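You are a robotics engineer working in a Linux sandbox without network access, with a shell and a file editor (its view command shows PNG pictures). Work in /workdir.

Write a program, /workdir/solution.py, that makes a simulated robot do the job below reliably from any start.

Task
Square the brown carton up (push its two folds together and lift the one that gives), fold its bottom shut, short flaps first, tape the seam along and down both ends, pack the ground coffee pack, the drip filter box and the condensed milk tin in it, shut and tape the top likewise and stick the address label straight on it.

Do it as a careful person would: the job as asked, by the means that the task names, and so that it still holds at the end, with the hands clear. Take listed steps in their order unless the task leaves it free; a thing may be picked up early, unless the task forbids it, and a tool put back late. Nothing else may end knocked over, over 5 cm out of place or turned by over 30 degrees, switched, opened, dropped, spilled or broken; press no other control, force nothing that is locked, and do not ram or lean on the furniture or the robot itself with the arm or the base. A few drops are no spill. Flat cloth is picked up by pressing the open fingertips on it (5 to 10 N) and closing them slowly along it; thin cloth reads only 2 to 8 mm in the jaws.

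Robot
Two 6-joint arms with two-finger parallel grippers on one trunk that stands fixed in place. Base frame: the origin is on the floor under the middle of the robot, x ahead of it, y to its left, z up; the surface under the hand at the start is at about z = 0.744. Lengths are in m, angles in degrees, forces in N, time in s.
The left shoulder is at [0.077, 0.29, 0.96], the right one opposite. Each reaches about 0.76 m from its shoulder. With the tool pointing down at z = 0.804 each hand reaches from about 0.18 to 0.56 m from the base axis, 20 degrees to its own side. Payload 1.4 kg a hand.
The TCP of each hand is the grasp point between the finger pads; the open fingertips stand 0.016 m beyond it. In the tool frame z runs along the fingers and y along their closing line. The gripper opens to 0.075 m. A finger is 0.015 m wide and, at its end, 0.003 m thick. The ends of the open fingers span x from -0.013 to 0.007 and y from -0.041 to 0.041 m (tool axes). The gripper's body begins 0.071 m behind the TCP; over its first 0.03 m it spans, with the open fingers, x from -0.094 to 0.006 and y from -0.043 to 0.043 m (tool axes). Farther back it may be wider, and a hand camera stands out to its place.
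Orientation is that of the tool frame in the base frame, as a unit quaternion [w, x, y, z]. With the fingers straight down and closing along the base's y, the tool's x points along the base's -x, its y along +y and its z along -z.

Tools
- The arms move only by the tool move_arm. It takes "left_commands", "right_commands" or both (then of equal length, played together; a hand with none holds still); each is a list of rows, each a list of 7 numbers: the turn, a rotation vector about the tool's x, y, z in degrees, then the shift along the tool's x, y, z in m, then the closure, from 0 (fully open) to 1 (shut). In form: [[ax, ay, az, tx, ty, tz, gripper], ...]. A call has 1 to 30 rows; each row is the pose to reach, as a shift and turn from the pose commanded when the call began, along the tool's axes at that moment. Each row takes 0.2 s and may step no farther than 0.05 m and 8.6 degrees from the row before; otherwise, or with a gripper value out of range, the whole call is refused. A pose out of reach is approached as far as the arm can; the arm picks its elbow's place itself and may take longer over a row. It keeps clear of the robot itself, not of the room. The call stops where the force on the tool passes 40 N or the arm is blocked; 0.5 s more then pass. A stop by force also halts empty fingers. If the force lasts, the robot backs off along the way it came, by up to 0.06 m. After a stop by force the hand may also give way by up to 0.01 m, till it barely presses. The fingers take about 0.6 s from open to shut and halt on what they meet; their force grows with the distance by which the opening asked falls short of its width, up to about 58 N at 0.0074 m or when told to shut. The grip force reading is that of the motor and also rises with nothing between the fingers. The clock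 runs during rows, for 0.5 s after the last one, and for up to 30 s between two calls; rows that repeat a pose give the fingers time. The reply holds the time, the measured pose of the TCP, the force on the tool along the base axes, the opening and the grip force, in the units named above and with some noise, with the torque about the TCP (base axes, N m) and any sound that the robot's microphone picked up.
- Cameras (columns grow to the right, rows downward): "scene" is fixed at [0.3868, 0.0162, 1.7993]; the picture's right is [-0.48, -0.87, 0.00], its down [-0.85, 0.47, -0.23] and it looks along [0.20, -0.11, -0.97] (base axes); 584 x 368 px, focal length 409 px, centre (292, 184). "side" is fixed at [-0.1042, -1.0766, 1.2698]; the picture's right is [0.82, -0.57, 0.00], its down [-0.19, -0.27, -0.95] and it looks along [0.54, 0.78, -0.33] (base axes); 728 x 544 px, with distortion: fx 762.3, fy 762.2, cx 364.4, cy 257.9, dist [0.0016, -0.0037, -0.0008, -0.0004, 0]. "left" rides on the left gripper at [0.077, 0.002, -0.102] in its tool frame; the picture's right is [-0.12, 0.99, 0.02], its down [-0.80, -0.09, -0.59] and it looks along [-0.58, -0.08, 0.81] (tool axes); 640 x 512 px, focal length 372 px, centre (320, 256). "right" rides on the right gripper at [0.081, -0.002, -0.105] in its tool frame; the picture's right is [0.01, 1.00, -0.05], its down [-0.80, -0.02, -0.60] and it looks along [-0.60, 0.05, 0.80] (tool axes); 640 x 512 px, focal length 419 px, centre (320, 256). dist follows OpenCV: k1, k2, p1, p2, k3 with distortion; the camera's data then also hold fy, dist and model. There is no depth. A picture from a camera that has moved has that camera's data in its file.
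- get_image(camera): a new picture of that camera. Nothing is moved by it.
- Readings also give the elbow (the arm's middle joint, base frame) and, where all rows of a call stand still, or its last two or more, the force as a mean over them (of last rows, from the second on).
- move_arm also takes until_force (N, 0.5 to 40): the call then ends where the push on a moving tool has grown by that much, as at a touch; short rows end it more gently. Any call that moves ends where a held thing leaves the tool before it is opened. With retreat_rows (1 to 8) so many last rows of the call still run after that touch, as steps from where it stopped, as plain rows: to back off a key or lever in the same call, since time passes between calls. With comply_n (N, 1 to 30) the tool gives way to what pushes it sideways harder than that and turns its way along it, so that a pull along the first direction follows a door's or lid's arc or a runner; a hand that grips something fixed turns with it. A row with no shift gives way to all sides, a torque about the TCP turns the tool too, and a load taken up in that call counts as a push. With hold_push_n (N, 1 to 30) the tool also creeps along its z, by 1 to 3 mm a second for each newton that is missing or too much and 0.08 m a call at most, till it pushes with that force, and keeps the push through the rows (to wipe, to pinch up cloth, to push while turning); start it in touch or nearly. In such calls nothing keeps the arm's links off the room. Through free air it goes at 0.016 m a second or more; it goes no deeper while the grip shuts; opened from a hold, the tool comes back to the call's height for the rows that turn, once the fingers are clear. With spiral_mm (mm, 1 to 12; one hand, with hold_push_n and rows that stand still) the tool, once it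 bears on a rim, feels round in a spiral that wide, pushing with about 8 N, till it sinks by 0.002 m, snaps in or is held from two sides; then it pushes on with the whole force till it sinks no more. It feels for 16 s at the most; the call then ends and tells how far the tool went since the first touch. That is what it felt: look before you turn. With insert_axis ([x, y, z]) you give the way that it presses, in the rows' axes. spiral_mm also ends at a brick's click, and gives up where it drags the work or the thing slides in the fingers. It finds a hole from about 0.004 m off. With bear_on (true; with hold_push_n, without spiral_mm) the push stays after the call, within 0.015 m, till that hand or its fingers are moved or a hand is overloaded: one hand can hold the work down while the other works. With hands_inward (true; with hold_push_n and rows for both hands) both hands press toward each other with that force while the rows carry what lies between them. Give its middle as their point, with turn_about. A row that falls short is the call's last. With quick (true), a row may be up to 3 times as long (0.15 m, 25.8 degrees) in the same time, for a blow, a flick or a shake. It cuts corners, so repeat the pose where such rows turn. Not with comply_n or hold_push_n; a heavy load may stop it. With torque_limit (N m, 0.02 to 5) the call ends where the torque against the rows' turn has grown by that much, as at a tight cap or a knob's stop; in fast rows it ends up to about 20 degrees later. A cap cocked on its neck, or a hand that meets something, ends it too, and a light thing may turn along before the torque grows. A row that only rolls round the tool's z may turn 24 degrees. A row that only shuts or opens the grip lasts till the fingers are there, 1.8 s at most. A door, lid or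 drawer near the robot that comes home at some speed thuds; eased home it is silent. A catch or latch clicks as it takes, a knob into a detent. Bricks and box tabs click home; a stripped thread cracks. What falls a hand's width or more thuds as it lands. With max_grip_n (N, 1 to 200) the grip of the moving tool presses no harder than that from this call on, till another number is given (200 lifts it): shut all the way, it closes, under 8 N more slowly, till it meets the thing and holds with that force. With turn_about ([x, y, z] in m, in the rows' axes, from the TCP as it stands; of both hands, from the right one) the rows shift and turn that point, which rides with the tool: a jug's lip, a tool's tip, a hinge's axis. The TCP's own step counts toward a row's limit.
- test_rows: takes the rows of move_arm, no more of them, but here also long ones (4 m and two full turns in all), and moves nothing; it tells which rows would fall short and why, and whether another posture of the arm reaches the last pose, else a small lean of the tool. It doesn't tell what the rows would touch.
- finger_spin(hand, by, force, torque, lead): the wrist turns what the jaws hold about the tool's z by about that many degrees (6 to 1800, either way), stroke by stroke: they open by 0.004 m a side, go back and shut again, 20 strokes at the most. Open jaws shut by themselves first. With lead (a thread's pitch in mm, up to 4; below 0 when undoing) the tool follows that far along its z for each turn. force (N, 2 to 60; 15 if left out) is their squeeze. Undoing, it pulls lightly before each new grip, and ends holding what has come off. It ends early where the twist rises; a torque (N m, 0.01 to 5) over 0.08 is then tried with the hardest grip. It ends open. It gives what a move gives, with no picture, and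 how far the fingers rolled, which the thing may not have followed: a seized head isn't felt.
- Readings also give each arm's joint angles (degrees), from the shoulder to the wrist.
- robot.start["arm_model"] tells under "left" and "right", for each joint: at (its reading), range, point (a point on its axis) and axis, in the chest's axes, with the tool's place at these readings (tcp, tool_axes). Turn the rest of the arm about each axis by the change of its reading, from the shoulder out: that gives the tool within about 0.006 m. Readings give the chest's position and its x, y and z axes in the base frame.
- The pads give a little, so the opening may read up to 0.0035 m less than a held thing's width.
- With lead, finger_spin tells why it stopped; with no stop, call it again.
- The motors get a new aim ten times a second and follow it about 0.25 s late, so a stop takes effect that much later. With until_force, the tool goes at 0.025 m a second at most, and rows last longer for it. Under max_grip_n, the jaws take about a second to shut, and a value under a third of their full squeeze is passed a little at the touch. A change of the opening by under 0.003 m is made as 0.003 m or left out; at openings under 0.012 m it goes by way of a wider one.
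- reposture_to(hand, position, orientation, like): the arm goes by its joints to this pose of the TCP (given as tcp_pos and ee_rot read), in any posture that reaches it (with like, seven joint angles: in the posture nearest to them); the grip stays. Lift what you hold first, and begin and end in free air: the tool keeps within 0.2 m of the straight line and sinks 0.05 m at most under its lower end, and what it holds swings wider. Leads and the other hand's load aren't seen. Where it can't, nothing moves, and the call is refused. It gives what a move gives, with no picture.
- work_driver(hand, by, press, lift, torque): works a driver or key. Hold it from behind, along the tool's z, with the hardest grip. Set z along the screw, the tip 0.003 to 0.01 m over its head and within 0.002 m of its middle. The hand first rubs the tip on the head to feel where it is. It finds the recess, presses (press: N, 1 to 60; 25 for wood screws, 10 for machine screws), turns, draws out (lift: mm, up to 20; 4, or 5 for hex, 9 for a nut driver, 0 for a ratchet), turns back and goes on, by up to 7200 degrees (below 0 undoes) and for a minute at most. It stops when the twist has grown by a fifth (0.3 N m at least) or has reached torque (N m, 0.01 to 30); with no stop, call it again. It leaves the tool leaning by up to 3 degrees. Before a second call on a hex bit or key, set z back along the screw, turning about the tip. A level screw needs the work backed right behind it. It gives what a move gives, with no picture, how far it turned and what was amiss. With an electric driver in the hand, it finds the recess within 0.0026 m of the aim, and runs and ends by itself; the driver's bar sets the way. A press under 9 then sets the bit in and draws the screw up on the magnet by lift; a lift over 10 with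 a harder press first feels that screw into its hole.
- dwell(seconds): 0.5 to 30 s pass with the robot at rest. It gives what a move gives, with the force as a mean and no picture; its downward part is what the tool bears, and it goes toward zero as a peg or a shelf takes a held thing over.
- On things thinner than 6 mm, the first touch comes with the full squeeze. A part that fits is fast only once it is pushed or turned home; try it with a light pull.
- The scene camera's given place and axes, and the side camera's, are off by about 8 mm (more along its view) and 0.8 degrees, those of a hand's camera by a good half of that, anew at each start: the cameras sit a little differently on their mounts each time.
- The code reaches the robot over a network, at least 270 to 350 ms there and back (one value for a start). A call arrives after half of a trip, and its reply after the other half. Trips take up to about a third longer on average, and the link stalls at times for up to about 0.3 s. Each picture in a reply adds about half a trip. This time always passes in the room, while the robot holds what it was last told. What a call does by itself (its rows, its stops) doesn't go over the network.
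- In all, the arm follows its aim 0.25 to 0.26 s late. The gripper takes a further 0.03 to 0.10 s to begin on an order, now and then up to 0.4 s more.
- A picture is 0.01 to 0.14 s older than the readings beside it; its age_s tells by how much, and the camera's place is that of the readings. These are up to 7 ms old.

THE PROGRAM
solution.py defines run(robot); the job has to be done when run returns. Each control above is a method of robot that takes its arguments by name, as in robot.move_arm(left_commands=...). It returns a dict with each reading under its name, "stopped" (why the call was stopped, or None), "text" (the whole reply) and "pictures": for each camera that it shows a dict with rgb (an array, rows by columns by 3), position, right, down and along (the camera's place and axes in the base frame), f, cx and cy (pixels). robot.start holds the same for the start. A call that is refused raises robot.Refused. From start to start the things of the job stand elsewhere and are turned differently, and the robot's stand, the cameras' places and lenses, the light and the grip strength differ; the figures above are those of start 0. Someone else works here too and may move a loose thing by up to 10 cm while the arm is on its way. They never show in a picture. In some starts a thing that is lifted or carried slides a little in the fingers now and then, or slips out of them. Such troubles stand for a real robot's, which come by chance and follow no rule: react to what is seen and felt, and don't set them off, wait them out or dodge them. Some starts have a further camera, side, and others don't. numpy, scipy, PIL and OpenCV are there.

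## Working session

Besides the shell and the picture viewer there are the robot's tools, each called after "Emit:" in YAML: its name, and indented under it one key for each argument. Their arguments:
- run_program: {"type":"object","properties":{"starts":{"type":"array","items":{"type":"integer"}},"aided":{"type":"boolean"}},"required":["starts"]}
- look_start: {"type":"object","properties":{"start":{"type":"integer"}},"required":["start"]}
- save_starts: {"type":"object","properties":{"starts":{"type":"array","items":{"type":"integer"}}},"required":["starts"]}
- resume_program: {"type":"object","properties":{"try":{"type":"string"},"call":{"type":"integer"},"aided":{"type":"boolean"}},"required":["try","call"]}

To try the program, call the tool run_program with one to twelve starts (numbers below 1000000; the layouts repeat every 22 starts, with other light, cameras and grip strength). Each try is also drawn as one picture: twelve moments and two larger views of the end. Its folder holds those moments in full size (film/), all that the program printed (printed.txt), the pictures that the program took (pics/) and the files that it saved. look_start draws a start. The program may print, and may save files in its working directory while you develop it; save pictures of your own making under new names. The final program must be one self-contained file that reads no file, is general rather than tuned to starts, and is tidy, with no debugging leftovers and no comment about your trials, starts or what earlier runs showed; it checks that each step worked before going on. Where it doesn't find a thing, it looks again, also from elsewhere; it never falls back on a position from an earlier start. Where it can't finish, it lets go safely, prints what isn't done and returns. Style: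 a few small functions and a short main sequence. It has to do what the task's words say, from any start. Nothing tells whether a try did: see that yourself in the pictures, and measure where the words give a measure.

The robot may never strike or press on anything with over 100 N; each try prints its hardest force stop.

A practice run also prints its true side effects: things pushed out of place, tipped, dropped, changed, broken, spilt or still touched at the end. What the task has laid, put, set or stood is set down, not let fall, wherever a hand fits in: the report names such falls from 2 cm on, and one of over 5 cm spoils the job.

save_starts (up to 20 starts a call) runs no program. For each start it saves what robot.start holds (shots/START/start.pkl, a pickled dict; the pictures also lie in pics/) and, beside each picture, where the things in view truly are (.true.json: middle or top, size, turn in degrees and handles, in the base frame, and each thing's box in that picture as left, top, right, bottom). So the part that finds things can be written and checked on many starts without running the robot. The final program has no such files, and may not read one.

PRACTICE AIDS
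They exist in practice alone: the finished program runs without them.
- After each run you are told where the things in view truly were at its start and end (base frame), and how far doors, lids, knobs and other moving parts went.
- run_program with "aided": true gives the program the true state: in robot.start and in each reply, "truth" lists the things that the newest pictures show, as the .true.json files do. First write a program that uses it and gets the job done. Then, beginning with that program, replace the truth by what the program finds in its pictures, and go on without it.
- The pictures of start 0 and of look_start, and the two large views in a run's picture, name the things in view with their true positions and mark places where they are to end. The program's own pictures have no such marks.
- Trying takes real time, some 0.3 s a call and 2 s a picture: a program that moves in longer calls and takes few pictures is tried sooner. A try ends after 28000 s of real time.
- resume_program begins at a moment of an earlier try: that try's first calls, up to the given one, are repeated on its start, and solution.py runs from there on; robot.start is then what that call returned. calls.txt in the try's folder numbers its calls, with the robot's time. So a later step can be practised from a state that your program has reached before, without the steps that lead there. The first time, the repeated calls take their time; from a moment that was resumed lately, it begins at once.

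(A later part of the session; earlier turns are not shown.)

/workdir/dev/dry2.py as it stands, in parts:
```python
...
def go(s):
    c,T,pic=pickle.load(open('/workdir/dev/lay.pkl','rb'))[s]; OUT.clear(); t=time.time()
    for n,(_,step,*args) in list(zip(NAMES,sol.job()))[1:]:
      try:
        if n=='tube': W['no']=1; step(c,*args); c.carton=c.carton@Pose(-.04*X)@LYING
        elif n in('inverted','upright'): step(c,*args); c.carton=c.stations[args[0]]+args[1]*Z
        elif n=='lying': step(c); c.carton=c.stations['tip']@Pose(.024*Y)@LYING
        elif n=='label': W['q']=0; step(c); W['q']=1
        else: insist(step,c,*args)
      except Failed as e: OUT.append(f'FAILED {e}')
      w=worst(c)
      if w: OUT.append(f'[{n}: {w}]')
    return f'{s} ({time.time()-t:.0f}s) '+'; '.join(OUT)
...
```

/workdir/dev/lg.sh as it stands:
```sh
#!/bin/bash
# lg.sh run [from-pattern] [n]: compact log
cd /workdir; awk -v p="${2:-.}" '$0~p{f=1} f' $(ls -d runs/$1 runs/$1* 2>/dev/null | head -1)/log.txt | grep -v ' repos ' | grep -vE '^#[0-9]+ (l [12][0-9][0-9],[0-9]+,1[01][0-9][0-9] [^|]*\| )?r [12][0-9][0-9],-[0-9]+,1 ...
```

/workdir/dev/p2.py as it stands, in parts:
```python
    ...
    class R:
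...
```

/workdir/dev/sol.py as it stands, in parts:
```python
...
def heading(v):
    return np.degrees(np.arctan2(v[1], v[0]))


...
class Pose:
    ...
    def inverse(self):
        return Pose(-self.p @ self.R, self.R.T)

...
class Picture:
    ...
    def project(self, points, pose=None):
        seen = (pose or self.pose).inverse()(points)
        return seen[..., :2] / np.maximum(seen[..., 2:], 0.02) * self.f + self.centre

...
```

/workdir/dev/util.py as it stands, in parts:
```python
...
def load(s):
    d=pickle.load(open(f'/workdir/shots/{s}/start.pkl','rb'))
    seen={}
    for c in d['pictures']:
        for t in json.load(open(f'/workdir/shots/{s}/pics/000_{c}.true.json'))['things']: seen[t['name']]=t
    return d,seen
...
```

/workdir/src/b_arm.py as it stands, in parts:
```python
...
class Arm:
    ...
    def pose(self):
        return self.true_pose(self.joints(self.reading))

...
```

```bash
cd /workdir; cat src/g_*.py
```

```text
# ---------------------------------------------------------------- finding things

# Lowest and highest shades: warmth against the table's, greenness and lightness against the card's.
COLOURS = {"card": ((0.3, -0.09, -1.6), (1.2, 0.11, 0.8)),
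           "yellow": ((0.5, 0.09, -1.2), (9, 9, 9)),
           "brown": ((0.17, -0.25, -9), (1.2, -0.03, 9)),
           "red": ((0.45, -9, -9), (9, -0.24, 9)),
           "blue": ((-9, -9, -1.9), (-0.17, 9, 0)),
           "metal": ((0.07, -0.12, -1.0), (0.36, 0.06, 9)),
           "dark": ((-0.4, -9, -9), (0.25, 9, -0.4)),
           "paper": ((0.04, -0.15, 0.13), (0.4, 0.1, 9)),
           "white": ((-0.1, -0.15, 0.2), (0.33, 0.08, 9))}
SOFTNESS = np.float32([0.1, 0.03, 0.12])


def likeness(picture, colour):
    """From 1 on this colour to -1 on grey; about 0 on other colours and behind the arms."""
    if colour == "tin":
        return np.maximum(likeness(picture, "blue"), likeness(picture, "metal"))
    low, high = np.float32(COLOURS[colour])
    like = (np.minimum(picture.shades - low, high - picture.shades) / SOFTNESS).min(2)
    like = np.clip(like, np.where(picture.shades[..., 0] > 0.35, -0.25, -1), 1)
    if colour == "card":
        like = np.maximum(like, 1.5 * ndimage.binary_fill_holes(ndimage.binary_closing(like > 0, iterations=3)) - 1)
    return cv2.morphologyEx(np.float32(like), cv2.MORPH_CLOSE, np.ones((3, 3))) * (1 - picture.hidden)


def running_sum(image):
    return np.pad(image, 1).cumsum(1)


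def sum_within(sums, pixels):
    """Sum of an image, given by its running sums, over the convex hull of these pixels."""
    a = cv2.convexHull(np.float32(pixels))[:, 0]
    b = np.roll(a, 1, 0)
    top, bottom = np.clip([a[:, 1].min(), a[:, 1].max()], -1, len(sums))
    rows = top + (bottom - top) * np.arange(0.5, 60)[:, None] / 60
    share = (rows - a[:, 1]) / (b[:, 1] - a[:, 1] + 1e-6)
    columns = a[:, 0] + share * (b[:, 0] - a[:, 0])
    beside = 1e9 * (np.abs(share - 0.5) > 0.5) * (1 + np.abs(columns))
    ends = np.c_[(columns + beside).min(1), (columns - beside).max(1)]
    values = ndimage.map_coordinates(sums, [rows.repeat(2, 1) + 1, np.clip(ends + 0.5, 0, 9999)], order=1, mode="nearest")
    return (values[:, 1] - values[:, 0]).mean() * (bottom - top)


def match(pictures, shape, guesses, form=(), leeway=()):
    """Slides a shape over the table, from the best of each group of guesses, till it covers most of its colours.

    `shape(*form)` lists convex parts as (colour, corners, weight). Returns pose, form and quality (1 at best).
    """
    sums = [{colour: running_sum(likeness(picture, colour)) for colour, _, _ in shape(*form)} for picture in pictures]

    def area(pose, form, sums=sums):
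        parts = [(colour, pose(corners), weight) for colour, corners, weight in shape(*form)]
        return sum(weight * sum_within(table[colour], picture.project(corners))
                   * ((corners.mean(0) - picture.pose.p) @ picture.pose.R[:, 2] / picture.f) ** 2
                   for picture, table in zip(pictures, sums) for colour, corners, weight in parts)

    def refine(guess):
        def varied(x):
            return Pose(guess.p + np.r_[x[:2], 0] / 100, turn(6 * x[2] * Z) @ guess.R), form + x[3:] * leeway

        x = np.zeros(3 + len(form))
        for step in (1.5, -0.4):
            fit = minimize(lambda x: sum(x[3:] ** 2 + (x[3:] / 2) ** 8) - 1e4 * area(*varied(x)), x, method="Nelder-Mead", options=dict(
                initial_simplex=np.r_[[x], x + step * np.eye(len(x))], xatol=0.03, fatol=0.05))
            x = fit.x
        return fit.fun, *varied(x)

    starts = [max(group, key=lambda guess: area(guess, form)) for group in guesses]
    _, pose, form = min(map(refine, starts), key=lambda entry: entry[0])
    seen = [dict.fromkeys(sums[0], running_sum(1.0 - picture.hidden)) for picture in pictures]
    return pose, form, area(pose, form) / (area(pose, form, seen) + 5e-4)


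def spots(pictures, colour, z, mark, allowed, yaws):
    """Level poses at height z that have their point `mark` where most of a colour shows."""
    grid = ground_grid(z + mark[2], MAP_STEP)
    votes = sum(np.nan_to_num(picture.sample(likeness(picture, colour).clip(0), grid)) for picture in pictures)
    votes = np.where(allowed(grid), ndimage.gaussian_filter(votes, 0.017 / MAP_STEP), -9)
    peaks = (votes == ndimage.maximum_filter(votes, 9)) & (votes >= min(votes.max(), 0.4 * votes.max()))
    return [[level(*place, yaw) @ Pose(-mark) for yaw in yaws] for place in grid[peaks][np.argsort(-votes[peaks])[:4]]]


HUB = np.array([-0.105, 0.059, 0.027])
RING = np.array([turn(angle * Z) @ X for angle in range(0, 360, 20)])


def goods_shape(colour):
    """Shape of a box of one colour, or of the blue tin, standing on its frame's origin."""
    def box(length, width, height):
        return [(colour, box_corners((-0.5, 0.5), (-0.5, 0.5), (0, 1)) * [length, width, height], 1)]

    def tin(length, _, height):
        lid = RING * length / 2 + height * Z
        return [("tin", np.r_[lid, lid * [1, 1, 0]], 1), (colour, np.r_[lid, lid * [1, 1, 0.25]], 0.5), (colour, lid, -0.5)]

    return tin if colour == "blue" else box


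def gun_shape():
    """The tape gun's frame lies in its roller: x from the handle to the nose, y to the side of the roll."""
    return [("red", RING * 0.036 + HUB, 1),
            ("red", box_corners((-0.294, -0.175), (0.021, 0.043), (-0.015, 0.015)), 1)]


def label_shape():
    """The white label on its dark feeder."""
    label = box_corners((-0.038, 0.038), (-0.057, 0.057), (0,))
    return [("white", label, 1), ("dark", label, -0.4),
            ("dark", np.r_[label, box_corners((-0.052, 0.052), (-0.03, 0.08), (-0.07, -0.005))], 0.4)]


def leaflet_shape():
    """The leaning sheet, and the bare table before it."""
    return [("paper", np.array([(x, y, z) for x, z in ((0, 0), end) for y in (-0.21, 0.21)]), weight)
            for end, weight in (((0.134, 0.265), 1), ((-0.06, 0), -1))]


def flat_shape(_=0.0):
    return [("card", box_corners((-0.109, 0.26), (-0.125, 0.125), (0.003, 0.011)), 1)]


def carton_shape(depth, front=0, back=0):
    """Shape, by its skew, of the carton that reaches `depth` under its opening and whose long flaps lean in."""
    rims = [(side * (0.077 - FLAP * np.sin(np.radians(angle))), FLAP * np.cos(np.radians(angle)))
            for side, angle in ((-1, front), (1, back))]
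    corners = np.r_[box_corners((-0.112, 0.112), (-0.077, 0.077), (-depth, 0.002)), [(x, *rim) for x in (-0.11, 0.11) for rim in rims]]
    play = 4 if depth == LONG and not back else 1.2
    return lambda skew=0.0: [("card", (corners + 0.075 * Y) @ [X, turn(-play * (1.5 + skew) * Z) @ Y, Z] - 0.075 * Y, 1)]


def on_table(cell, points):
    """Whether points lie over the table, and neither at nor behind the leaflet."""
    before = points[..., None, :] - np.arange(0, 0.3, 0.05)[:, None] * cell.edge.R[:, 0]
    return (cell.inboard(points) > 0) & (clearance(before, cell.fixtures, each=True).min(-1) > 0.03)


def seek(cell, name, place, finder):
    """Surveys a place, and then from other postures, till the finder makes the thing out."""
    for shift in ((0, 0, 0), (0.1, 0.15, 0), (-0.1, -0.15, 0), (0, 0.3, 0), (0, -0.3, 0)):
        found = finder(cell.survey(np.add(place, shift)))
        if found:
            return found
    raise Failed(f"the {name} was not found")


def find_goods(cell, name):
    """Finds one of the goods on the table and notes it down."""
    colour, size = GOODS[name].colour, GOODS[name].size
    others = cell.obstacles(*GOODS)

    def allowed(grid):
        return ((np.hypot(grid[..., 0] - 0.42, grid[..., 1]) < 0.5) & (cell.room(grid) > 0.02) & on_table(cell, grid)
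                & (clearance(grid - 0.025 * Z, others, each=True) > 0.012))

    def finder(pictures):
        guesses = spots(pictures, colour, cell.table, 0.03 * Z, allowed, range(0, 180, 20))
        pose, form, quality = match(pictures, goods_shape(colour), guesses, size, 0.008)
        SEEN(name, pose, form, quality)
        return quality > 0.17 and Thing(pose + form[2] / 2 * Z, form[[0, 0, 2]] if colour == "blue" else form, colour == "blue")

    place = cell.things[name].pose.p if name in cell.things else (0.45, 0.13, cell.table)
    cell.things[name] = seek(cell, name, place, finder)
    return cell.things[name]


def find_gun(cell):
    def finder(pictures):
        guesses = spots(pictures, "red", cell.table + 0.029, HUB, lambda grid: grid[..., 1] < 0.1, range(0, 360, 10))
        pose, _, quality = match(pictures, gun_shape, guesses)
        SEEN("red tape gun", pose @ Pose((-0.141, 0.05, 0)), (), quality)
        return quality > 0.45 and pose

    gun = seek(cell, "tape gun", cell.things["gun"].pose.p if "gun" in cell.things else (0.42, -0.48, cell.table), finder)
    cell.things["gun"] = GUN.at(gun)
    return gun


def find_label(cell):
    """The label on its feeder; its y axis points away from the free end."""
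    def finder(pictures):
        guesses = spots(pictures, "white", cell.table + 0.075, 0 * Z,
                        lambda grid: on_table(cell, grid) & (grid[..., 1] < 0.4), range(-170, 0, 20))
        pose, _, quality = match(pictures, label_shape, guesses)
        SEEN("address label", pose, (), quality)
        return quality > 0.45 and pose

    label = seek(cell, "label", cell.things["feeder"].pose.p if "feeder" in cell.things else (0.6, 0.1, cell.table), finder)
    cell.things["feeder"] = FEEDER.at(label)
    return label


def find_carton(cell, shape, *guesses, least=0.68):
    """Looks for the carton in one shape, where it was or else near the guesses; notes its pose if it is there."""
    guesses = [[Pose(guess.p + shift, turn(yaw * Z) @ guess.R) for yaw in (-20, 0, 20)
                for shift in box_corners((-0.07, 0, 0.07), (-0.07, 0, 0.07), (0,))] for guess in guesses or [cell.carton]]
    pose, skew, quality = match(cell.survey(cell.carton.p), shape, guesses, (0.0,), 1.0)
    SEEN("carton", pose, skew, quality)
    if quality > least:
        corners = shape()[0][1]
        cell.carton, cell.things["carton"] = pose, Thing(pose @ Pose((corners.min(0) + corners.max(0)) / 2), np.ptp(corners, axis=0))
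    return quality > least


def locate_carton(cell, shape, *guesses):
    expect(find_carton(cell, shape, *guesses, least=0.45), "the carton does not look as it should")


def expect_unmoved(cell, shape):
    """Checks that the scene camera still shows the carton where it was found."""
    pose, _, quality = match([cell.look()], shape, [[cell.carton]])
    CLOSE(cell.carton, pose, quality)
    expect(pose.distance(cell.carton)[0] < 0.022, "the carton has been moved")
```

```bash
cd /workdir; ls runs/073_start11/ | grep png | awk -F_ '$1>=283 && $1<=360' | tr '\n' ' '; echo; W=150 dev/lg.sh 073_start11 'MARK bottom' 62 | grep -E 'SEEN|^   [tu]|NOTE|thud'; ls runs/073_start13/ | grep png | awk -F_ '$1>=114 && $1<=140' | tr '\n' ' '; cat dev/mont.py
```

```text
284_p_scene.png 285_p_left.png 286_p_right.png 288_p_scene.png 291_t_side.png 293_u_side.png 296_p_scene.png 297_p_left.png 298_p_right.png 301_p_scene.png 304_t_side.png 306_u_side.png 309_p_scene.png 310_p_left.png 311_p_right.png 314_p_scene.png 317_t_side.png 319_u_side.png 322_p_scene.png 323_p_left.png 324_p_right.png 327_p_scene.png 330_t_side.png 332_u_side.png 335_p_scene.png 336_p_left.png 337_p_right.png 340_p_scene.png 343_t_side.png 345_u_side.png 348_p_scene.png 349_p_left.png 350_p_right.png 352_p_scene.png 353_p_left.png 354_p_right.png 357_p_scene.png 
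  SEEN carton 435,-217 -51 0 q=0.92 err 4,-2,1/-1 [366,-283,859 yaw -50 tilt 90] lw=88
   t [339,-171,859 yaw -85 tilt 90] lw=88
   u [389,-174,857 yaw -85 tilt 91] btf=19 lw=88
  SEEN carton 467,-167 -85 -2 q=0.93 err 3,0,1/0 [384,-189,859 yaw -85 tilt 90] lw=88
   t [377,-170,859 yaw -85 tilt 90] lw=88
   u [409,-167,857 yaw -86 tilt 91] btf=19 lw=88
  SEEN carton 479,-158 -87 -2 q=0.94 err 4,0,1/-1 [396,-178,859 yaw -86 tilt 90] lw=88
   t [404,-186,859 yaw -79 tilt 90] lw=88
   u [426,-188,858 yaw -81 tilt 91] ftf=-9 lw=88
  SEEN carton 493,-185 -88 -2 q=0.93 err 3,-2,1/0 [409,-203,859 yaw -88 tilt 90] lw=88
   t [356,-170,859 yaw -85 tilt 90] lw=88
   u [393,-172,858 yaw -85 tilt 91] btf=19 lw=88
  SEEN carton 481,-151 -89 -2 q=0.94 err 5,0,1/0 [398,-166,859 yaw -89 tilt 90] ltf=1 lw=88
   t [359,-170,859 yaw -85 tilt 90] ltf=1 lw=88
   u [480,-161,888 yaw -82 tilt 180] btf=7 ltf=1 lw=88
  SEEN carton 443,-154 -81 -2 q=0.92 err 5,-2,-6/1 [480,-161,888 yaw -82 tilt 180] btf=7 ltf=1 lw=88
  SEEN carton 444,-154 -82 -2 q=0.91 err 6,-2,-7/0 [480,-161,888 yaw -82 tilt 180] btf=7 ltf=1 lw=88
  NOTE raising 0.847
  NOTE STOPPED stand_up the fingers missed the flap
  SEEN carton 500,-207 -83 -2 q=0.91 err 7,-2,-7/-1 [536,-214,888 yaw -82 tilt 180] btf=7 ftf=2 lw=88 rtf=2
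  NOTE raising 1
  NOTE STOPPED stand_up the fingers missed the flap
115_p_scene.png 116_p_left.png 117_p_right.png 119_p_scene.png 120_p_left.png 121_p_right.png 124_p_left.png 137_p_scene.png 138_p_left.png 139_p_right.png import sys,glob,cv2,numpy as np,os
# usage: mont.py run cols width patterns...
run=sorted(glob.glob(f'/workdir/runs/{sys.argv[1]}*'))[0]; cols=int(sys.argv[2]); W=int(sys.argv[3])
fs=[f for pat in sys.argv[4:] for f in sorted(glob.glob(f'{run}/{pat}.png'))]
ims=[]
cv2.imwrite('/workdir/pics/m.png',np.zeros((8,8,3),np.uint8))
for f in fs:
    im=cv2.imread(f); c=os.environ.get('CROP')
    if c and 'side' in f: x0,y0,x1,y1=map(int,c.split(',')); im=im[y0:y1,x0:x1]
    k=W/im.shape[1]; im=cv2.resize(im,(W,int(im.shape[0]*k)),interpolation=cv2.INTER_AREA if k<1 else cv2.INTER_CUBIC)
    cv2.putText(im,os.path.basename(f)[:-4],(3,14),0,0.5,(0,255,255),1); ims.append(im)
rows=[]
for i in range(0,len(ims),cols):
    r=ims[i:i+cols]; H=max(x.shape[0] for x in r)
    r=[np.pad(x,((0,H-x.shape[0]),(0,0),(0,0))) for x in r]+[np.zeros((H,W,3),np.uint8)]*(cols-len(r))
    rows.append(np.hstack(r))
cv2.imwrite('/workdir/pics/m.png',np.vstack(rows)); print(run,len(fs))
```

```bash
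cd /workdir; python3 dev/mont.py 073_start11 3 420 '343_*' '345_*' '352_*' '353_*' '354_*' '357_*'; cp pics/m.png pics/m1.png; python3 dev/mont.py 073_start13 3 420 '137_*' '138_*' '139_*'
```

```text
/workdir/runs/073_start11 6
/workdir/runs/073_start13 3
```

View /workdir/pics/m1.png

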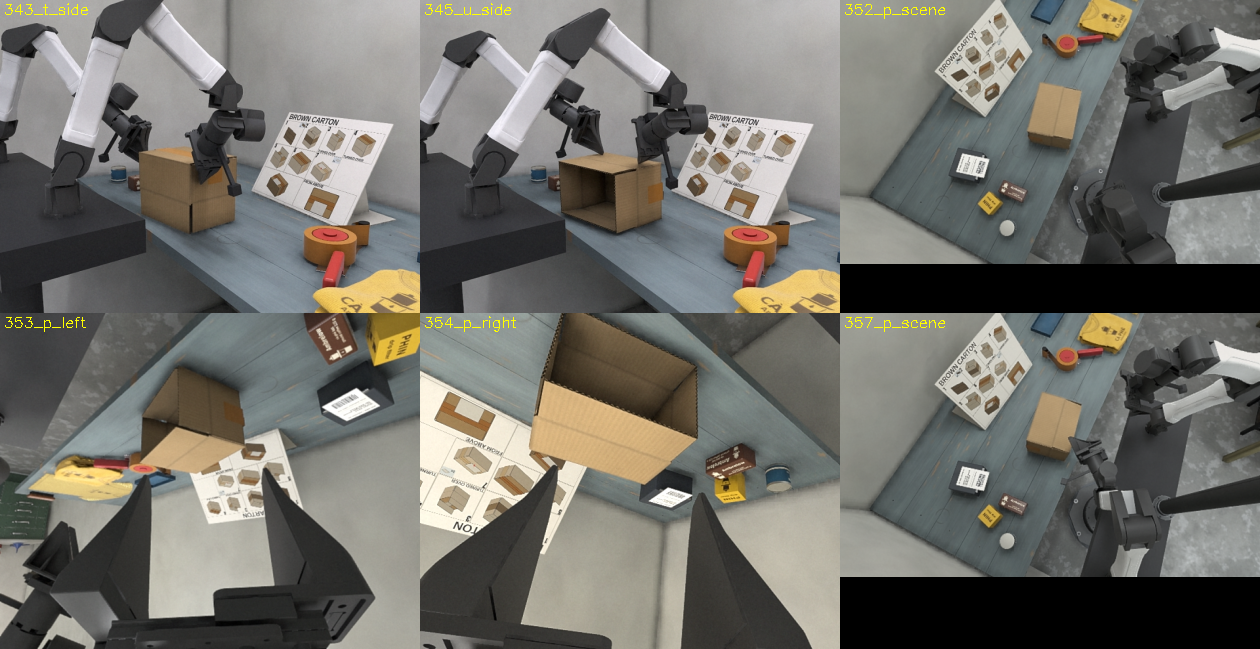

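View /workdir/pics/m.png

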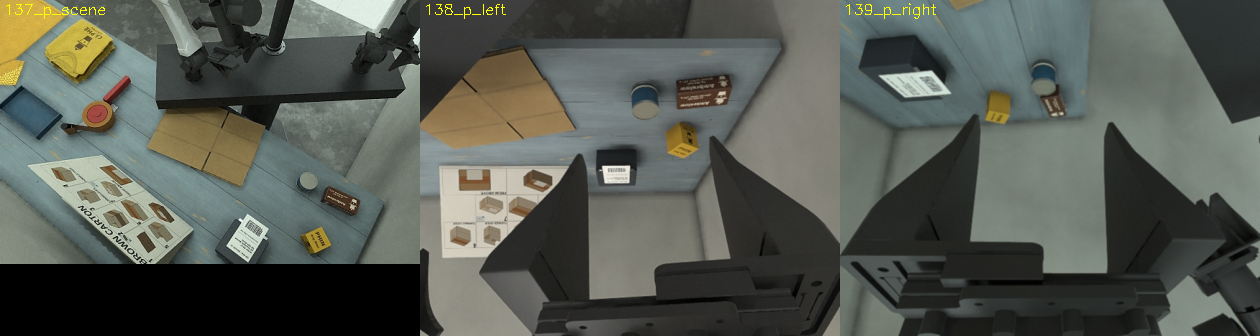

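```bash
cd /workdir; grep gauge runs/073_*/log.txt | sed 's/runs.//; s/.log.txt//' | tr '\n' ' '; echo; for s in 0 5 29 31 12; do grep -A4 'NOTE raising' runs/073_start$s/log.txt | grep -E '^#' | grep -v repos | tr '\n' ' '; echo; done; sed -n '/^#351/,/^#361/p' runs/073_start11/log.txt | cut -c1-200; cat dev/p2.py; cat > dev/top.py <<'E'
from p2 import *
L=pickle.load(open('/workdir/dev/lay.pkl','rb')); ims=[]
for s in sorted(L,key=lambda s:s%22):
    c,T,pic=L[s]; g=np.mgrid[0.75:-0.05:-0.004,0.75:-0.25:-0.004,0:1].transpose(1,2,3,0)[:,:,0]
    P=c.edge(g); px=pic.project(P).astype(np.float32); im=cv2.remap(pic.rgb[...,::-1],px[...,0],px[...,1],1)
    cv2.putText(im,f'{s%22} {heading(c.edge.R[:,0]):.0f}',(3,14),0,.5,(0,255,255),1)
    for y in (0,.2,.4,.6): cv2.line(im,(int((.75-y)/.004),190),(int((.75-y)/.004),200),(0,0,255),1)
    ims.append(im)
    print(s%22,I([heading(c.edge.R[:,0])]),I(c.edge.p[:2]*1000),*[k[:4]+' '+I(c.edge.inverse()(t.pose.p)[:2]*1000) for k,t in c.things.items() if k not in('carton','gun')])
ims+=[ims[0]*0]*2
cv2.imwrite('/workdir/pics/m.png',np.vstack([np.hstack(ims[i:i+6]) for i in range(0,24,6)]))
E
cd dev; python3 top.py
```

```text
073_start0:gauge 7,1,-2 073_start11:gauge 6,19,2 073_start12:gauge 6,0,0 073_start13:gauge 17,11,1 073_start24:gauge -5,3,1 073_start29:gauge -5,-2,1 073_start3:gauge 0,-1,-9 073_start31:gauge -11,-14,1 073_start32:gauge -8,6,1 073_start5:gauge -8,1,1 
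#151 l 288,-22,892 d=-4,4,-13/3 F=1,-2,1 g=75 #154 l 322,-80,905 d=3,-3,10/4 F=-1,-1,0 g=3 #282 l 316,-82,897 d=-1,5,-7/2 F=0,-1,1 g=74 #285 l 356,-136,905 d=3,-3,10/4 F=0,-1,0 g=3 
#177 l 309,-10,899 d=-3,3,-12/3 F=-2,-1,2 g=75 #180 l 334,-72,915 d=3,-3,14/4 F=1,0,0 g=3 #313 l 324,-89,902 d=0,3,-9/2 F=0,0,2 g=75 #316 l 367,-138,914 d=3,-2,13/4 F=-1,0,2 g=3 
#163 l 317,-28,900 d=-4,4,-10/3 F=0,-1,1 g=75 #166 l 352,-87,913 d=6,-1,14/5 F=-1,1,4 g=3 #296 l 342,-81,901 d=0,4,-9/2 F=-1,-1,2 g=75 #299 l 382,-137,914 d=4,-4,15/5 F=0,0,2 g=3 
#189 l 323,40,891 d=-6,3,-8/3 F=0,-1,2 g=74 #192 l 343,-24,902 d=4,-2,14/4 F=0,-1,-2 g=3 #319 l 347,-77,890 d=0,1,-9/3 F=-1,0,3 g=75 #322 l 384,-128,902 d=2,-1,13/4 F=0,1,2 g=3 
#255 l 355,130,894 d=-5,0,-5/3 F=0,0,2 g=75 #258 l 372,68,903 d=5,-3,14/5 F=-1,0,2 g=3 #382 l 347,-91,895 d=0,2,-6/2 F=0,0,2 g=75 #385 l 391,-140,903 d=3,-3,14/4 F=-1,2,4 g=3 
#351 l 208,169,1092 d=-1,-1,0/1 F=-1,0,-2 g=75 | r 215,-221,1079 d=1,0,1/0 F=-1,-1,-3 g=75
  SEEN carton 444,-154 -82 -2 q=0.91 err 6,-2,-7/0 [480,-161,888 yaw -82 tilt 180] btf=7 ltf=1 lw=88
  NOTE raising 0.847
#355 l 353,-86,909 d=2,2,12/3 F=-1,2,6 g=75
#356 repos l 354,-86,910  F=-2,2,5 g=75
  CLOSE -6,-7 3 q=0.88
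#358 l 387,-135,887 d=-3,-2,1/2 F=-1,3,2 g=0
  NOTE STOPPED stand_up the fingers missed the flap
#359 l 362,-99,1021 d=1,0,7/2 F=2,0,-1 g=74
#360 l 210,169,1093 d=0,-1,0/0 F=-1,0,-2 g=74 | r 215,-219,1080 d=1,1,1/1 F=2,0,2 g=75
  SEEN carton 500,-207 -83 -2 q=0.91 err 7,-2,-7/-1 [536,-214,888 yaw -82 tilt 180] btf=7 ftf=2 lw=88 rtf=2
  NOTE raising 1
#364 l 413,-136,909 d=4,1,12/3 F=-2,2,5 g=74
#365 repos l 413,-137,910  F=0,1,3 g=74
  CLOSE -4,-5 1 q=0.86
#367 l 444,-187,889 d=-2,-4,3/1 F=-2,2,2 g=0
  NOTE STOPPED stand_up the fingers missed the flap
#368 l 420,-148,1020 d=2,0,6/2 F=0,0,-2 g=75
#369 l 217,161,1100 d=-2,0,2/1 F=0,-1,-1 g=75 | r 233,-242,1082 d=-1,1,-1/0 F=-1,1,-1 g=75
  SEEN carton 557,-258 -80 -2 q=0.92 err 7,-2,-11/0 [590,-263,888 yaw -80 tilt 180] btf=7 ftf=2 ltf=-1 lw=88 rtf=2
  NOTE raising 1
#373 l 465,-192,910 d=2,1,13/3 F=0,1,5 g=75
#374 repos l 465,-192,911  F=-4,5,5 g=75
  CLOSE -3,-4 2 q=0.86
#376 l 501,-239,891 d=-2,-3,5/2 F=0,-1,0 g=0
  NOTE STOPPED stand_up the fingers missed the flap
#377 l 473,-204,1020 d=0,0,6/2 F=0,1,-3 g=74
#378 l 224,152,1106 d=-2,-2,1/0 F=0,-1,2 g=74 | r 251,-266,1089 d=1,-1,1/1 F=0,1,1 g=75
  SEEN carton 606,-313 -87 -2 q=0.92 err 7,-2,-11/-1 [639,-323,888 yaw -86 tilt 180] ftf=2 ltf=-1 rtf=2
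  NOTE raising -1.451
#382 l 523,-240,911 d=3,-1,15/3 F=-2,5,4 g=74
#383 repos l 523,-240,913  F=2,-2,4 g=74
  CLOSE -5,-12 0 q=0.91
#385 l 553,-290,887 d=-1,-3,1/2 F=3,-4,0 g=0
  NOTE STOPPED stand_up the fingers missed the flap
#386 l 529,-251,1020 d=1,-1,6/2 F=0,1,-3 g=75
#387 l 231,148,1109 d=0,-1,-1/1 F=1,-1,2 g=75 | r 262,-287,1093 d=0,-1,0/0 F=1,1,2 g=75
  SEEN carton 588,-374 -117 -2 q=0.91 err 21,-2,9/-1 [618,-408,888 yaw -116 tilt 180] ftf=1 ltf=1
  NOTE raising -2.843
#391 l 535,-274,892 d=-3,2,-7/1 F=-4,4,2 g=75
#392 repos l 536,-277,899  F=-6,7,2 g=75
  CLOSE -7,0 3 q=0.87
#394 l 517,-287,764 d=11,-9,32/7 F=7,-5,0 g=62 stopped in row 6 (left hand): the force on the tool passed its limit at 58 N (the readings are from after the stop); the commanded
  NOTE STOPPED stand_up stopped in row 6 (left hand): the force on the tool passed its limit at 58 N (the readings are from after the stop); the commanded pose is now the measured one
#395 l 520,-284,772 d=14,-31,-124/2 F=8,-5,-4 g=74 stopped in row 6 (left hand): the force on the tool passed its limit at 52 N (the readings are from after the stop); the commanded
#396 l 523,-276,775 d=13,-33,-129/2 F=7,-6,-7 g=74 stopped in row 5 (left hand): the force on the tool passed its limit at 51 N (the readings are from after the stop); the commanded
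#397 l 523,-278,774 d=284,-428,-322/94 F=4,-2,-4 g=74 | r 262,-287,1092 d=5,21,1/6 F=-1,1,-2 g=75 stopped in row 2 (left hand): the force on the tool passed its limit at 53 N (the readings are from af
  NOTE STOPPED stand_up stopped in row 2 (left hand): the force on the tool passed its limit at 53 N (the readings are from after the stop); the commanded pose is now the measured one
#398 l 524,-276,774 d=11,-38,-131/1 F=4,-3,-1 g=74 stopped in row 5 (left hand): the force on the tool passed its limit at 52 N (the readings are from after the stop); the commanded
#399 l 527,-273,774 d=14,-38,-130/1 F=4,-3,-1 g=74 stopped in row 5 (left hand): the force on the tool passed its limit at 57 N (the readings are from after the stop); the commanded
#400 l 527,-278,771 d=289,-425,-324/91 F=4,-4,-2 g=74 | r 261,-288,1091 d=4,20,-1/6 F=-1,0,-3 g=75 stopped in row 2 (left hand): the force on the tool passed its limit at 56 N (the readings are from a
  NOTE STOPPED stand_up stopped in row 2 (left hand): the force on the tool passed its limit at 56 N (the readings are from after the stop); the commanded pose is now the measured one
#401 l 528,-277,770 d=12,-35,-130/1 F=5,-6,-2 g=74 stopped in row 5 (left hand): the force on the tool passed its limit at 51 N (the readings are from after the stop); the commanded
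#402 l 528,-273,773 d=11,-35,-128/1 F=7,-7,-3 g=74 stopped in row 5 (left hand): the force on the tool passed its limit at 60 N (the readings are from after the stop); the commanded
FAILED stopped in row 2 (left hand): the force on the tool passed its limit at 56 N (the readings are from after the stop); the commanded pose is now the measured one
MARK end 402
from p1 import *
import warnings; warnings.simplefilter('ignore')
def layout(s):
    d,T=load(s)
    class R:
        start=d
        def get_image(s,camera): return {'pictures':{camera:d['pictures'][camera]}}
    c=Cell(R()); o,yaw=flat_truth(T); c.carton=level(*o,yaw); c.table=o[2]
    c.tones[None]=tone_of([c.look()],c.carton); pic=c.look(); c.survey=lambda p:[pic]*3
    c.things['carton']=FLAT.at(c.carton); map_table(c); c.survey=lambda p:[pic]
    return c,T,pic
def top(c,pic,things=(),cols=None):
    g=ground_grid(c.table,.004); im=np.uint8(np.nan_to_num(pic.sample(pic.rgb,g)).clip(0,255))[...,::-1].copy()
    im[c.room(g)<.003,2]=255; im[c.room(g)<.003,1]//=2; im[np.abs(c.inboard(g))<.003]=(0,255,255)
    for i,t in enumerate(things): cv2.polylines(im,[cv2.convexHull(np.int32((t.foot()-g[0,0])[:,1::-1]/.004))],True,cols[i] if cols else (0,255,0),1)
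    return im[::-1,::-1][25:215,15:340].copy()
def sheet(ims,n=6):
    ims=ims+[0*ims[0]]*(-len(ims)%n); cv2.imwrite('/workdir/pics/m.png',np.vstack([np.hstack(ims[i:i+n]) for i in range(0,len(ims),n)]))
if __name__=='__main__':
  ims=[]
  for s in list(range(22))+[25,27]:
    c,T,pic=layout(s)
    for f in (find_gun,find_label):
        try: f(c)
        except Failed as e: print(s,e)
    ims.append(top(c,pic,c.things.values())); cv2.putText(ims[-1],str(s),(3,185),0,0.7,(0,255,0),2)
  sheet(ims)
0 -6 329,-195 feed 370,191 grou 166,376 drip 67,292 cond 179,482
1 -3 326,-226 feed 349,342 grou 88,317 drip 201,408 cond 171,259
2 2 288,-136 feed 320,269 grou 62,386 drip 152,246 cond 211,405
3 5 282,-171 feed 380,377 grou 71,430 drip 60,304 cond 147,452
4 -2 245,-181 feed 337,309 grou 59,335 drip 197,246 cond 273,451
5 -39 200,-162 feed 382,344 grou 93,250 drip 177,412 cond 66,380
6 -3 239,-117 feed 335,276 grou 122,379 drip 174,243 cond 219,352
7 -4 352,-216 feed 308,416 grou 103,331 drip 147,437 cond 251,267
8 -4 335,-253 feed 253,322 grou 74,449 drip 98,267 cond 193,505
9 -5 277,-178 feed 346,305 grou 98,303 drip 216,436 cond 338,498
10 3 261,-39 feed 332,308 grou 52,383 drip 111,228 cond 175,441
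11 -5 313,-153 feed 361,340 grou 159,357 drip 149,237 cond 113,488
12 -41 248,-59 feed 307,292 grou 172,345 drip 163,226 cond 73,207
13 -38 158,-164 feed 383,304 grou 89,244 drip 250,484 cond 104,380
14 -6 321,-236 feed 362,353 grou 107,364 drip 201,303 cond 200,500
15 -2 308,-123 feed 375,314 grou 116,287 drip 177,480 cond 238,369
16 1 336,-171 feed 343,291 grou 89,454 drip 187,393 cond 120,247
17 -7 277,-158 feed 340,286 grou 58,303 drip 224,269 cond 137,435
18 -2 303,-186 feed 364,313 grou 157,453 drip 133,320 cond 280,420
19 3 312,-74 feed 360,263 grou 113,344 drip 233,285 cond 70,199
20 7 271,-119 feed 375,353 grou 54,337 drip 175,316 cond 183,518
21 1 315,-103 feed 347,248 grou 92,314 drip 221,265 cond 181,425[ WARN:0@0.546] global loadsave.cpp:1063 imwrite_ Unsupported depth image for selected encoder is fallbacked to CV_8U.
```

View /workdir/pics/m.png

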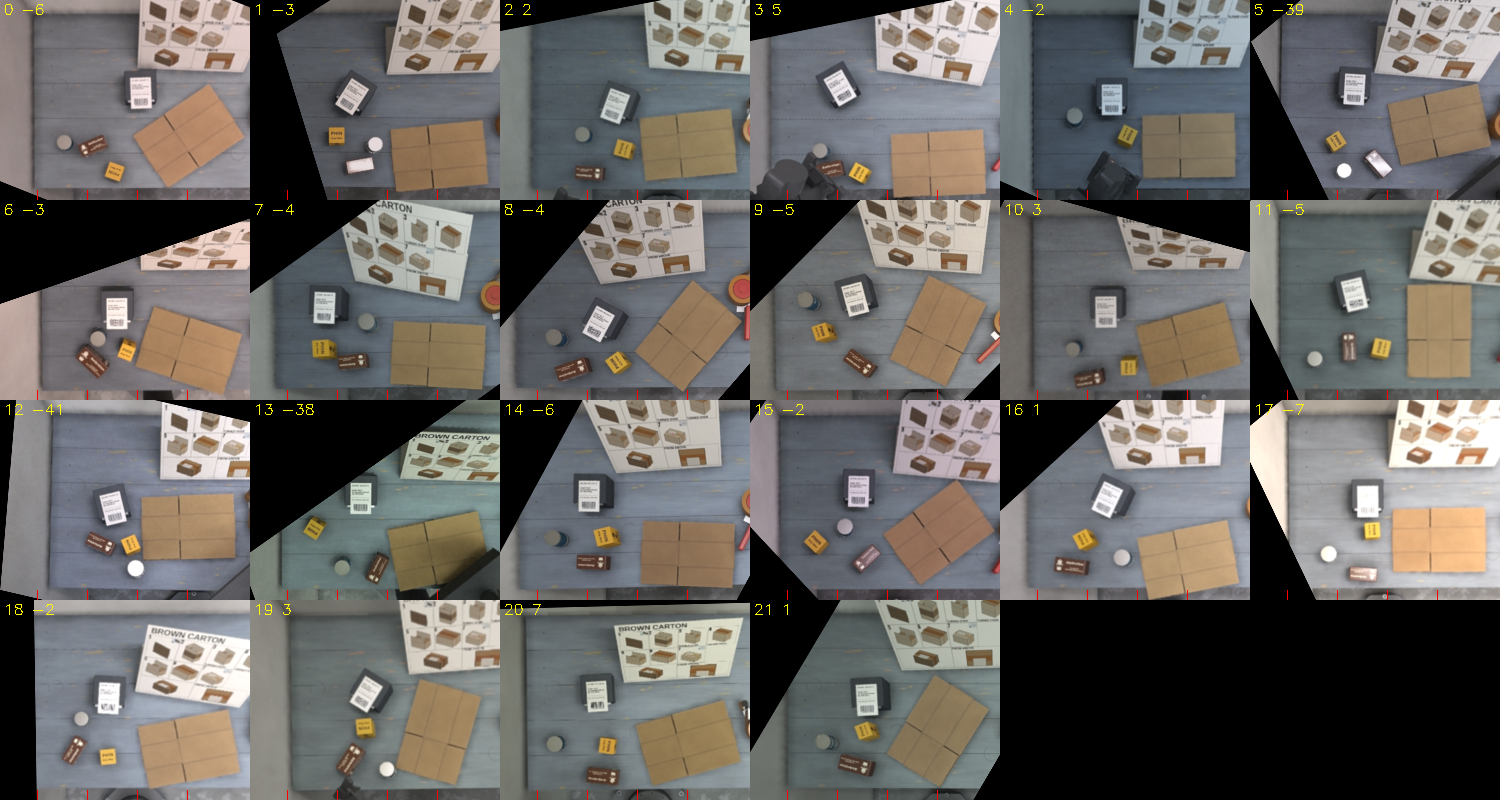

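```bash
cd /workdir; W=175 dev/lg.sh 073_start12 'MARK seen' 400 | sed '/MARK cleared/q' | grep -E -B1 'SEEN|stopped|NOTE|thud' | grep -v '^--' | cut -c1-150; echo; W=175 dev/lg.sh 073_start12 'MARK upright' 400 | grep -E 'SEEN (con|gr|dr)|stopped|NOTE|thud|MARK|FAILED'| cut -c1-130
```

```text
MARK seen 76
  SEEN red ta 222,-467 17  q=0.77 err 2,1/1
#91 r 109,-570,922 d=-1,-3,-2/1 F=0,-1,-1 g=75
  SEEN red ta 175,-523 21  q=0.89 err 1,0/1
  SEEN ground 603,89 24 107,52,41 q=0.75 err 1,-1/0 true 108,53,44
#109 l 553,177,931 d=5,0,0/1 F=0,1,-1 g=75
  SEEN ground 594,201 40 108,51,42 q=0.86 err 1,-1/-1 true 108,53,44
  SEEN drip f 519,4 162 55,55,66 q=0.72 err 1,-2/0 true 56,56,66
#131 l 624,147,953 d=2,-1,0/1 F=0,0,-2 g=75
  SEEN drip f 635,130 119 56,55,66 q=0.83 err 1,-1/0 true 56,56,66
  SEEN conden 438,48 2 59,57,61 q=0.55 err 1,-2/37 true 60,60,61
#146 l 435,49,888 d=-1,-1,-3/1 F=1,0,-5 g=59
#147 l 667,236,889 d=-4,-40,28/4 F=-1,-5,1 g=59 stopped in row 15 (left hand): the force on the tool passed its limit at 41 N (the readings are from a
  NOTE STOPPED clear_away stopped in row 15 (left hand): the force on the tool passed its limit at 41 N (the readings are from after the stop)
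#154 l 388,45,1107 d=5,-3,3/2 F=-2,4,-2 g=74
  SEEN conden 436,51 168 59,56,60 q=0.56 err 1,-1/22 true 60,60,61
#166 l 663,242,888 d=-20,-33,-3/9 F=-25,-20,5 g=59
#168 l 665,236,881 d=-22,-39,65/7 F=-2,-9,5 g=59 stopped in row 3 (left hand): the force on the tool passed its limit at 50 N (the readings are from a
  NOTE STOPPED clear_away stopped in row 3 (left hand): the force on the tool passed its limit at 50 N (the readings are from after the stop)
#175 l 437,103,1104 d=2,-1,1/1 F=1,-1,-1 g=75
  SEEN conden 432,50 15 59,57,60 q=0.57 err 1,-2/-40 true 60,60,61
#186 l 430,51,887 d=-2,0,-3/1 F=1,-1,-4 g=59
#187 l 665,200,904 d=-11,-76,42/5 F=-7,3,0 g=31 stopped in row 12 (left hand): the held thing left the tool
  NOTE STOPPED clear_away stopped in row 12 (left hand): the held thing left the tool
#188 l 635,194,1056 d=0,1,-2/1 F=2,-1,-1 g=75
  SEEN conden 775,260 137 74,57,66 q=0.41 err 144,117/-7 true 60,60,61

MARK upright 392
  SEEN ground 595,203 40 107,52,42 q=0.87 err 2,1/-1 true 108,53,44
  SEEN ground 366,-64 41 108,52,42 q=0.74 err 1,-2/0 true 108,53,44
MARK coffee 434
  SEEN drip f 683,157 118 56,65,55 q=0.89 err 2,0/0 true 56,56,66
  NOTE STOPPED pack the grip missed
  SEEN drip f 681,157 121 57,65,54 q=0.89 err 2,-1/-1 true 56,56,66
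  NOTE STOPPED pack the grip missed
  SEEN drip f 679,158 35 65,57,54 q=0.89 err 3,-2/-1 true 56,56,66
#479 l 383,-23,882 d=-2,2,-2/1 F=0,1,-1 g=33 stopped in row 16 (left hand): the held thing left the tool
  NOTE STOPPED pack stopped in row 16 (left hand): the held thing left the tool
  SEEN drip f 457,-91 37 66,56,54 q=0.74 err 1,-1/-3 true 56,56,66
  SEEN drip f 361,-53 40 65,55,59 q=0.89 err 1,-2/1 true 56,56,66
MARK drip 519
  SEEN conden 794,177 68 73,57,69 q=0.31 err 18,6/-44 true 60,60,61
FAILED the condensed milk tin cannot be brought within reach
MARK end 527
```

```bash
cd /workdir; W=190 dev/lg.sh 073_start32 'MARK inverted' 400 | grep -E '^   [a-zA]|SEEN c|NOTE|MARK|stopped|snap' | cut -c1-190 | head -50
```

```text
MARK inverted 168
  SEEN carton 442,-180 -70 2 q=0.92 err 6,8,2/2 [370,-206,862 yaw -72 tilt 90] fbf=1 ftf=1 lw=78
   A [373,-215,862 yaw -73 tilt 90] fbf=-2 ftf=1 lw=98 rbf=29
   A [374,-214,862 yaw -73 tilt 90] fbf=-2 lw=111 rbf=11
   A [373,-217,863 yaw -73 tilt 90] fbf=-2 lw=87 rbf=47
   A [372,-219,863 yaw -74 tilt 90] fbf=-1 lw=87 rbf=87
   A [373,-218,862 yaw -73 tilt 90] lbf=98 lw=87 rbf=44
   c [375,-220,862 yaw -74 tilt 90] lbf=102 lw=87 rbf=86
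   e [382,-236,864 yaw -71 tilt 90] bbf=82 fbf=-1 ftf=2 lbf=89 lw=91 rbf=89
  SEEN carton 454,-207 -71 0 q=0.80 err 3,6,2/1 [383,-236,862 yaw -72 tilt 90] bbf=40 fbf=-1 lbf=87 lw=91 rbf=85
  SEEN carton 441,-207 -49 -1 q=0.86 err 8,5,-3/0 [383,-261,864 yaw -49 tilt 87] bbf=38 fbf=2 ftf=1 lbf=87 lw=91 rbf=85
   h [400,-274,862 yaw -55 tilt 90] bbf=89 btf=-3 ftf=4 lw=88
MARK shut_bottom 228
  SEEN carton 477,-224 -64 0 q=0.90 err 10,20,2/-9 [400,-275,862 yaw -55 tilt 90] bbf=89 btf=-3 ftf=4 lw=88
  NOTE press [-72. -32.  -5.]
  NOTE STOPPED shut_and_tape the hand does not hold both long flaps
  SEEN carton 442,-200 -54 1 q=0.93 err 7,5,2/0 [380,-248,862 yaw -54 tilt 90] bbf=51 fbf=52 ftf=1 lbf=88 lw=88 rbf=88
MARK shut_bottom 240
  SEEN carton 458,-197 -62 0 q=0.89 err 11,20,2/-8 [381,-248,862 yaw -54 tilt 90] lw=88
  NOTE press [-40. -25.  -2.]
  NOTE STOPPED shut_and_tape the hand does not hold both long flaps
  SEEN carton 407,-163 -55 0 q=0.92 err 6,5,2/0 [344,-211,862 yaw -55 tilt 90] bbf=52 fbf=52 ftf=1 lbf=88 lw=89 rbf=88
MARK shut_bottom 252
  SEEN carton 406,-162 -55 -1 q=0.94 err 4,4,2/0 [345,-211,862 yaw -55 tilt 90] lw=89
  NOTE press [-36.  -4.  -2.]
   j [345,-212,862 yaw -55 tilt 90] lw=89
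#275 r 316,-31,1098 d=5,-6,14/4 F=0,-2,0 g=22 snap, rip, rip, rip, rip
   l [345,-211,862 yaw -55 tilt 90] lw=89
#281 r 271,36,1179 d=0,-1,8/1 F=0,-3,-7 g=22 the left forearm leant on something, up to 12 N snap
   o [346,-211,862 yaw -55 tilt 90] lw=89
  SEEN carton 407,-162 -55 1 q=0.92 err 5,4,2/0 [346,-211,862 yaw -55 tilt 90] lw=89
  NOTE tape [52. 49. 50. 49. 46. 46. 46. 46. 25. -0. 25. 67. 66. 45. 45.]
  NOTE STOPPED shut_and_tape the tape has gaps
MARK end 298
```

```bash
cd /workdir; cat dev/lk.py; cat src/c_*.py; ls runs/073_start32 | grep png | awk -F_ '$1>=228 && $1<=244' | tr '\n' ' '
```

```text
# lk.py W colour:run/pat ... : pictures over their likeness maps
from p1 import *
W=int(sys.argv[1]); cols=[]
for a in sys.argv[2:]:
    col,pat=a.split(':')
    for f in sorted(glob.glob(f'/workdir/runs/{pat}*.pkl')):
        pic,c,T=loadpic(f); l=likeness(pic,col); H=W*4//5
        im=cv2.imread(f[:-4]+'.png'); cv2.putText(im,f.split('start')[-1][:-4],(3,24),0,0.9,(0,255,255),2)
        cols.append(np.vstack([cv2.resize(x,(W,H),interpolation=cv2.INTER_AREA) for x in (im,np.uint8(l*127+128)[...,None].repeat(3,2))]))
n=1900//W; cols+=[0*cols[0]]*(-len(cols)%n if len(cols)>n else 0)
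cv2.imwrite('/workdir/pics/m.png',np.vstack([np.hstack(cols[i:i+n]) for i in range(0,len(cols),n)]))
# ---------------------------------------------------------------- pictures

class Picture:
    """A picture with its camera: `told` is the pose in its data, `pose` the corrected one."""

    def __init__(self, data):
        self.rgb = cv2.GaussianBlur(np.float32(data["rgb"]), (0, 0), 0.8) + 4
        R = Rotation.from_matrix(np.stack([data["right"], data["down"], data["along"]], 1)).as_matrix()
        self.told = self.pose = Pose(data["position"], R)
        self.f, self.centre = data["f"], np.array([data["cx"], data["cy"]]) - 0.5
        self.hidden = np.zeros(self.rgb.shape[:2], np.uint8)
        self.shades = np.log(self.rgb) @ np.float32([[1, -0.5, 0], [0, 1, 1], [-1, -0.5, 0]])  # warm, lime, light

    def project(self, points, pose=None):
        seen = (pose or self.pose).inverse()(points)
        return seen[..., :2] / np.maximum(seen[..., 2:], 0.02) * self.f + self.centre

    def rays(self, pixels):
        """Directions, in the camera's axes, through these pixels."""
        flat = (np.asarray(pixels) - self.centre) / self.f
        return np.concatenate([flat, np.ones_like(flat[..., :1])], -1)

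    def sample(self, image, points):
        """The image's values where it shows a grid of points; nan outside the picture."""
        pixels = np.float32(self.project(points))
        return cv2.remap(np.float32(image), pixels[..., 0], pixels[..., 1], cv2.INTER_LINEAR, borderValue=[np.nan] * 3)

    def cover(self, solids, grow=0):
        """Mask of what convex solids, each given by its corners, cover in the picture."""
        mask = np.zeros(self.rgb.shape[:2], np.uint8)
        for corners in solids:
            points = filled(corners, 9)
            points = points[self.pose.inverse()(points)[:, 2] > 0.02]
            if len(points):
                cv2.fillConvexPoly(mask, cv2.convexHull(np.int32(self.project(points).round())), 1)
        return cv2.dilate(mask, np.ones((2 * grow + 1,) * 2))

    def tints(self):
        """Warmth (red over blue) and greenness of each pixel, against the grey of the room."""
        warm, lime, _ = self.shades.transpose(2, 0, 1)
        grey = warm < np.percentile(warm, 10) + 0.25
        return warm - np.median(warm[grey]), lime - np.median(lime[grey])

    def cardness(self):
        """High on brown card, low on grey; nan on strong colours and behind the arms."""
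        warm, lime = self.tints()
        vivid = np.uint8((warm > 0.95) | (lime > 0.2) | (lime < -0.12))
        vivid = cv2.dilate(cv2.morphologyEx(vivid, cv2.MORPH_OPEN, np.ones((5, 5))), np.ones((7, 7)))
        return np.where(vivid | self.hidden, np.nan, self.rgb[..., 0] * (1 - np.exp(-warm)))


def find_edges(picture, image, points, along, outward, reach):
    """Pixels within `reach` of a model's edge points where the image falls most steeply outward."""
    at = picture.project(points)
    tangent = picture.project(points + 1e-3 * along) - at
    normal = np.c_[tangent[:, 1], -tangent[:, 0]] / np.linalg.norm(tangent, axis=1)[:, None]
    normal *= np.sign((normal * (picture.project(points + 1e-3 * outward) - at)).sum(1))[:, None]
    steps = np.arange(-reach, reach + 0.1, 0.5)
    lines = at[:, None] + normal[:, None] * steps[:, None]
    values = ndimage.map_coordinates(image, [lines[..., 1], lines[..., 0]], order=1, cval=np.nan)
    fall = np.nan_to_num(values[:, :-2] - values[:, 2:])
    best = np.clip(fall.argmax(1), 1, fall.shape[1] - 2)
    before, peak, after = (fall[np.arange(len(at)), best + k] for k in (-1, 0, 1))
    found = (peak > 3) & (before > 0) & (after > 0) & (peak >= np.maximum(before, after))
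    offset = steps[best + 1] + 0.25 * (before - after) / np.minimum(before - 2 * peak + after, -1e-6)
    return found, (at + normal * offset[:, None])[found], normal[found]


def hand_solids(pose, gap):
    """The fingers, body and camera of a hand as convex solids."""
    half = gap / 2
    finger = np.r_[box_corners((-0.013, 0.007), (half, half + 0.004), (TIP,)),
                   box_corners((-0.075, 0.007), (half, half + 0.034), (-0.071,))]
    return [pose(part) for part in (finger, finger * [1, -1, 1],
                                    box_corners((-0.094, 0.007), (-0.05, 0.05), (-0.071, -0.1)),
                                    box_corners((-0.08, -0.008), (-0.036, 0.036), (-0.1, -0.2)),
                                    box_corners((-0.02, 0.08), (-0.009, 0.009), (-0.11, -0.132)),
                                    box_corners((0.07, 0.105), (-0.016, 0.016), (-0.098, -0.135)))]


def arm_solids(arm):
    _, places, directions = arm.chain(arm.joints(arm.pose))
    places[5] -= 0.075 * arm.sign * directions[4]  # the wrist's motor stands out
    cube = box_corners(*[(-0.04, 0.04)] * 3)
    return hand_solids(arm.pose, arm.gap) + [np.r_[a + cube, b + cube] for a, b in zip(places[1:], places[2:])]


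def arm_beads(arm, pose):
    """Points along the middle of the forearm, the wrist and the hand's body."""
    _, places, directions = arm.chain(arm.joints(pose))
    return np.r_[np.linspace(places[2], places[3], 5), [places[4], places[4] - 0.075 * arm.sign * directions[4]],
                 pose([(-0.044, 0, -0.08), (0.066, 0, -0.117)])]


def ground_grid(z, step=0.003):
    """Points of the level plane at height z over the whole workplace."""
    x, y = np.meshgrid(np.arange(0.0, 0.95, step), np.arange(-0.9, 0.55, step), indexing="ij")
    return np.stack([x, y, np.full_like(x, z)], -1)


228_h_side.png 230_p_scene.png 231_p_right.png 234_p_scene.png 235_p_left.png 236_p_right.png 242_p_scene.png 243_p_right.png 
```

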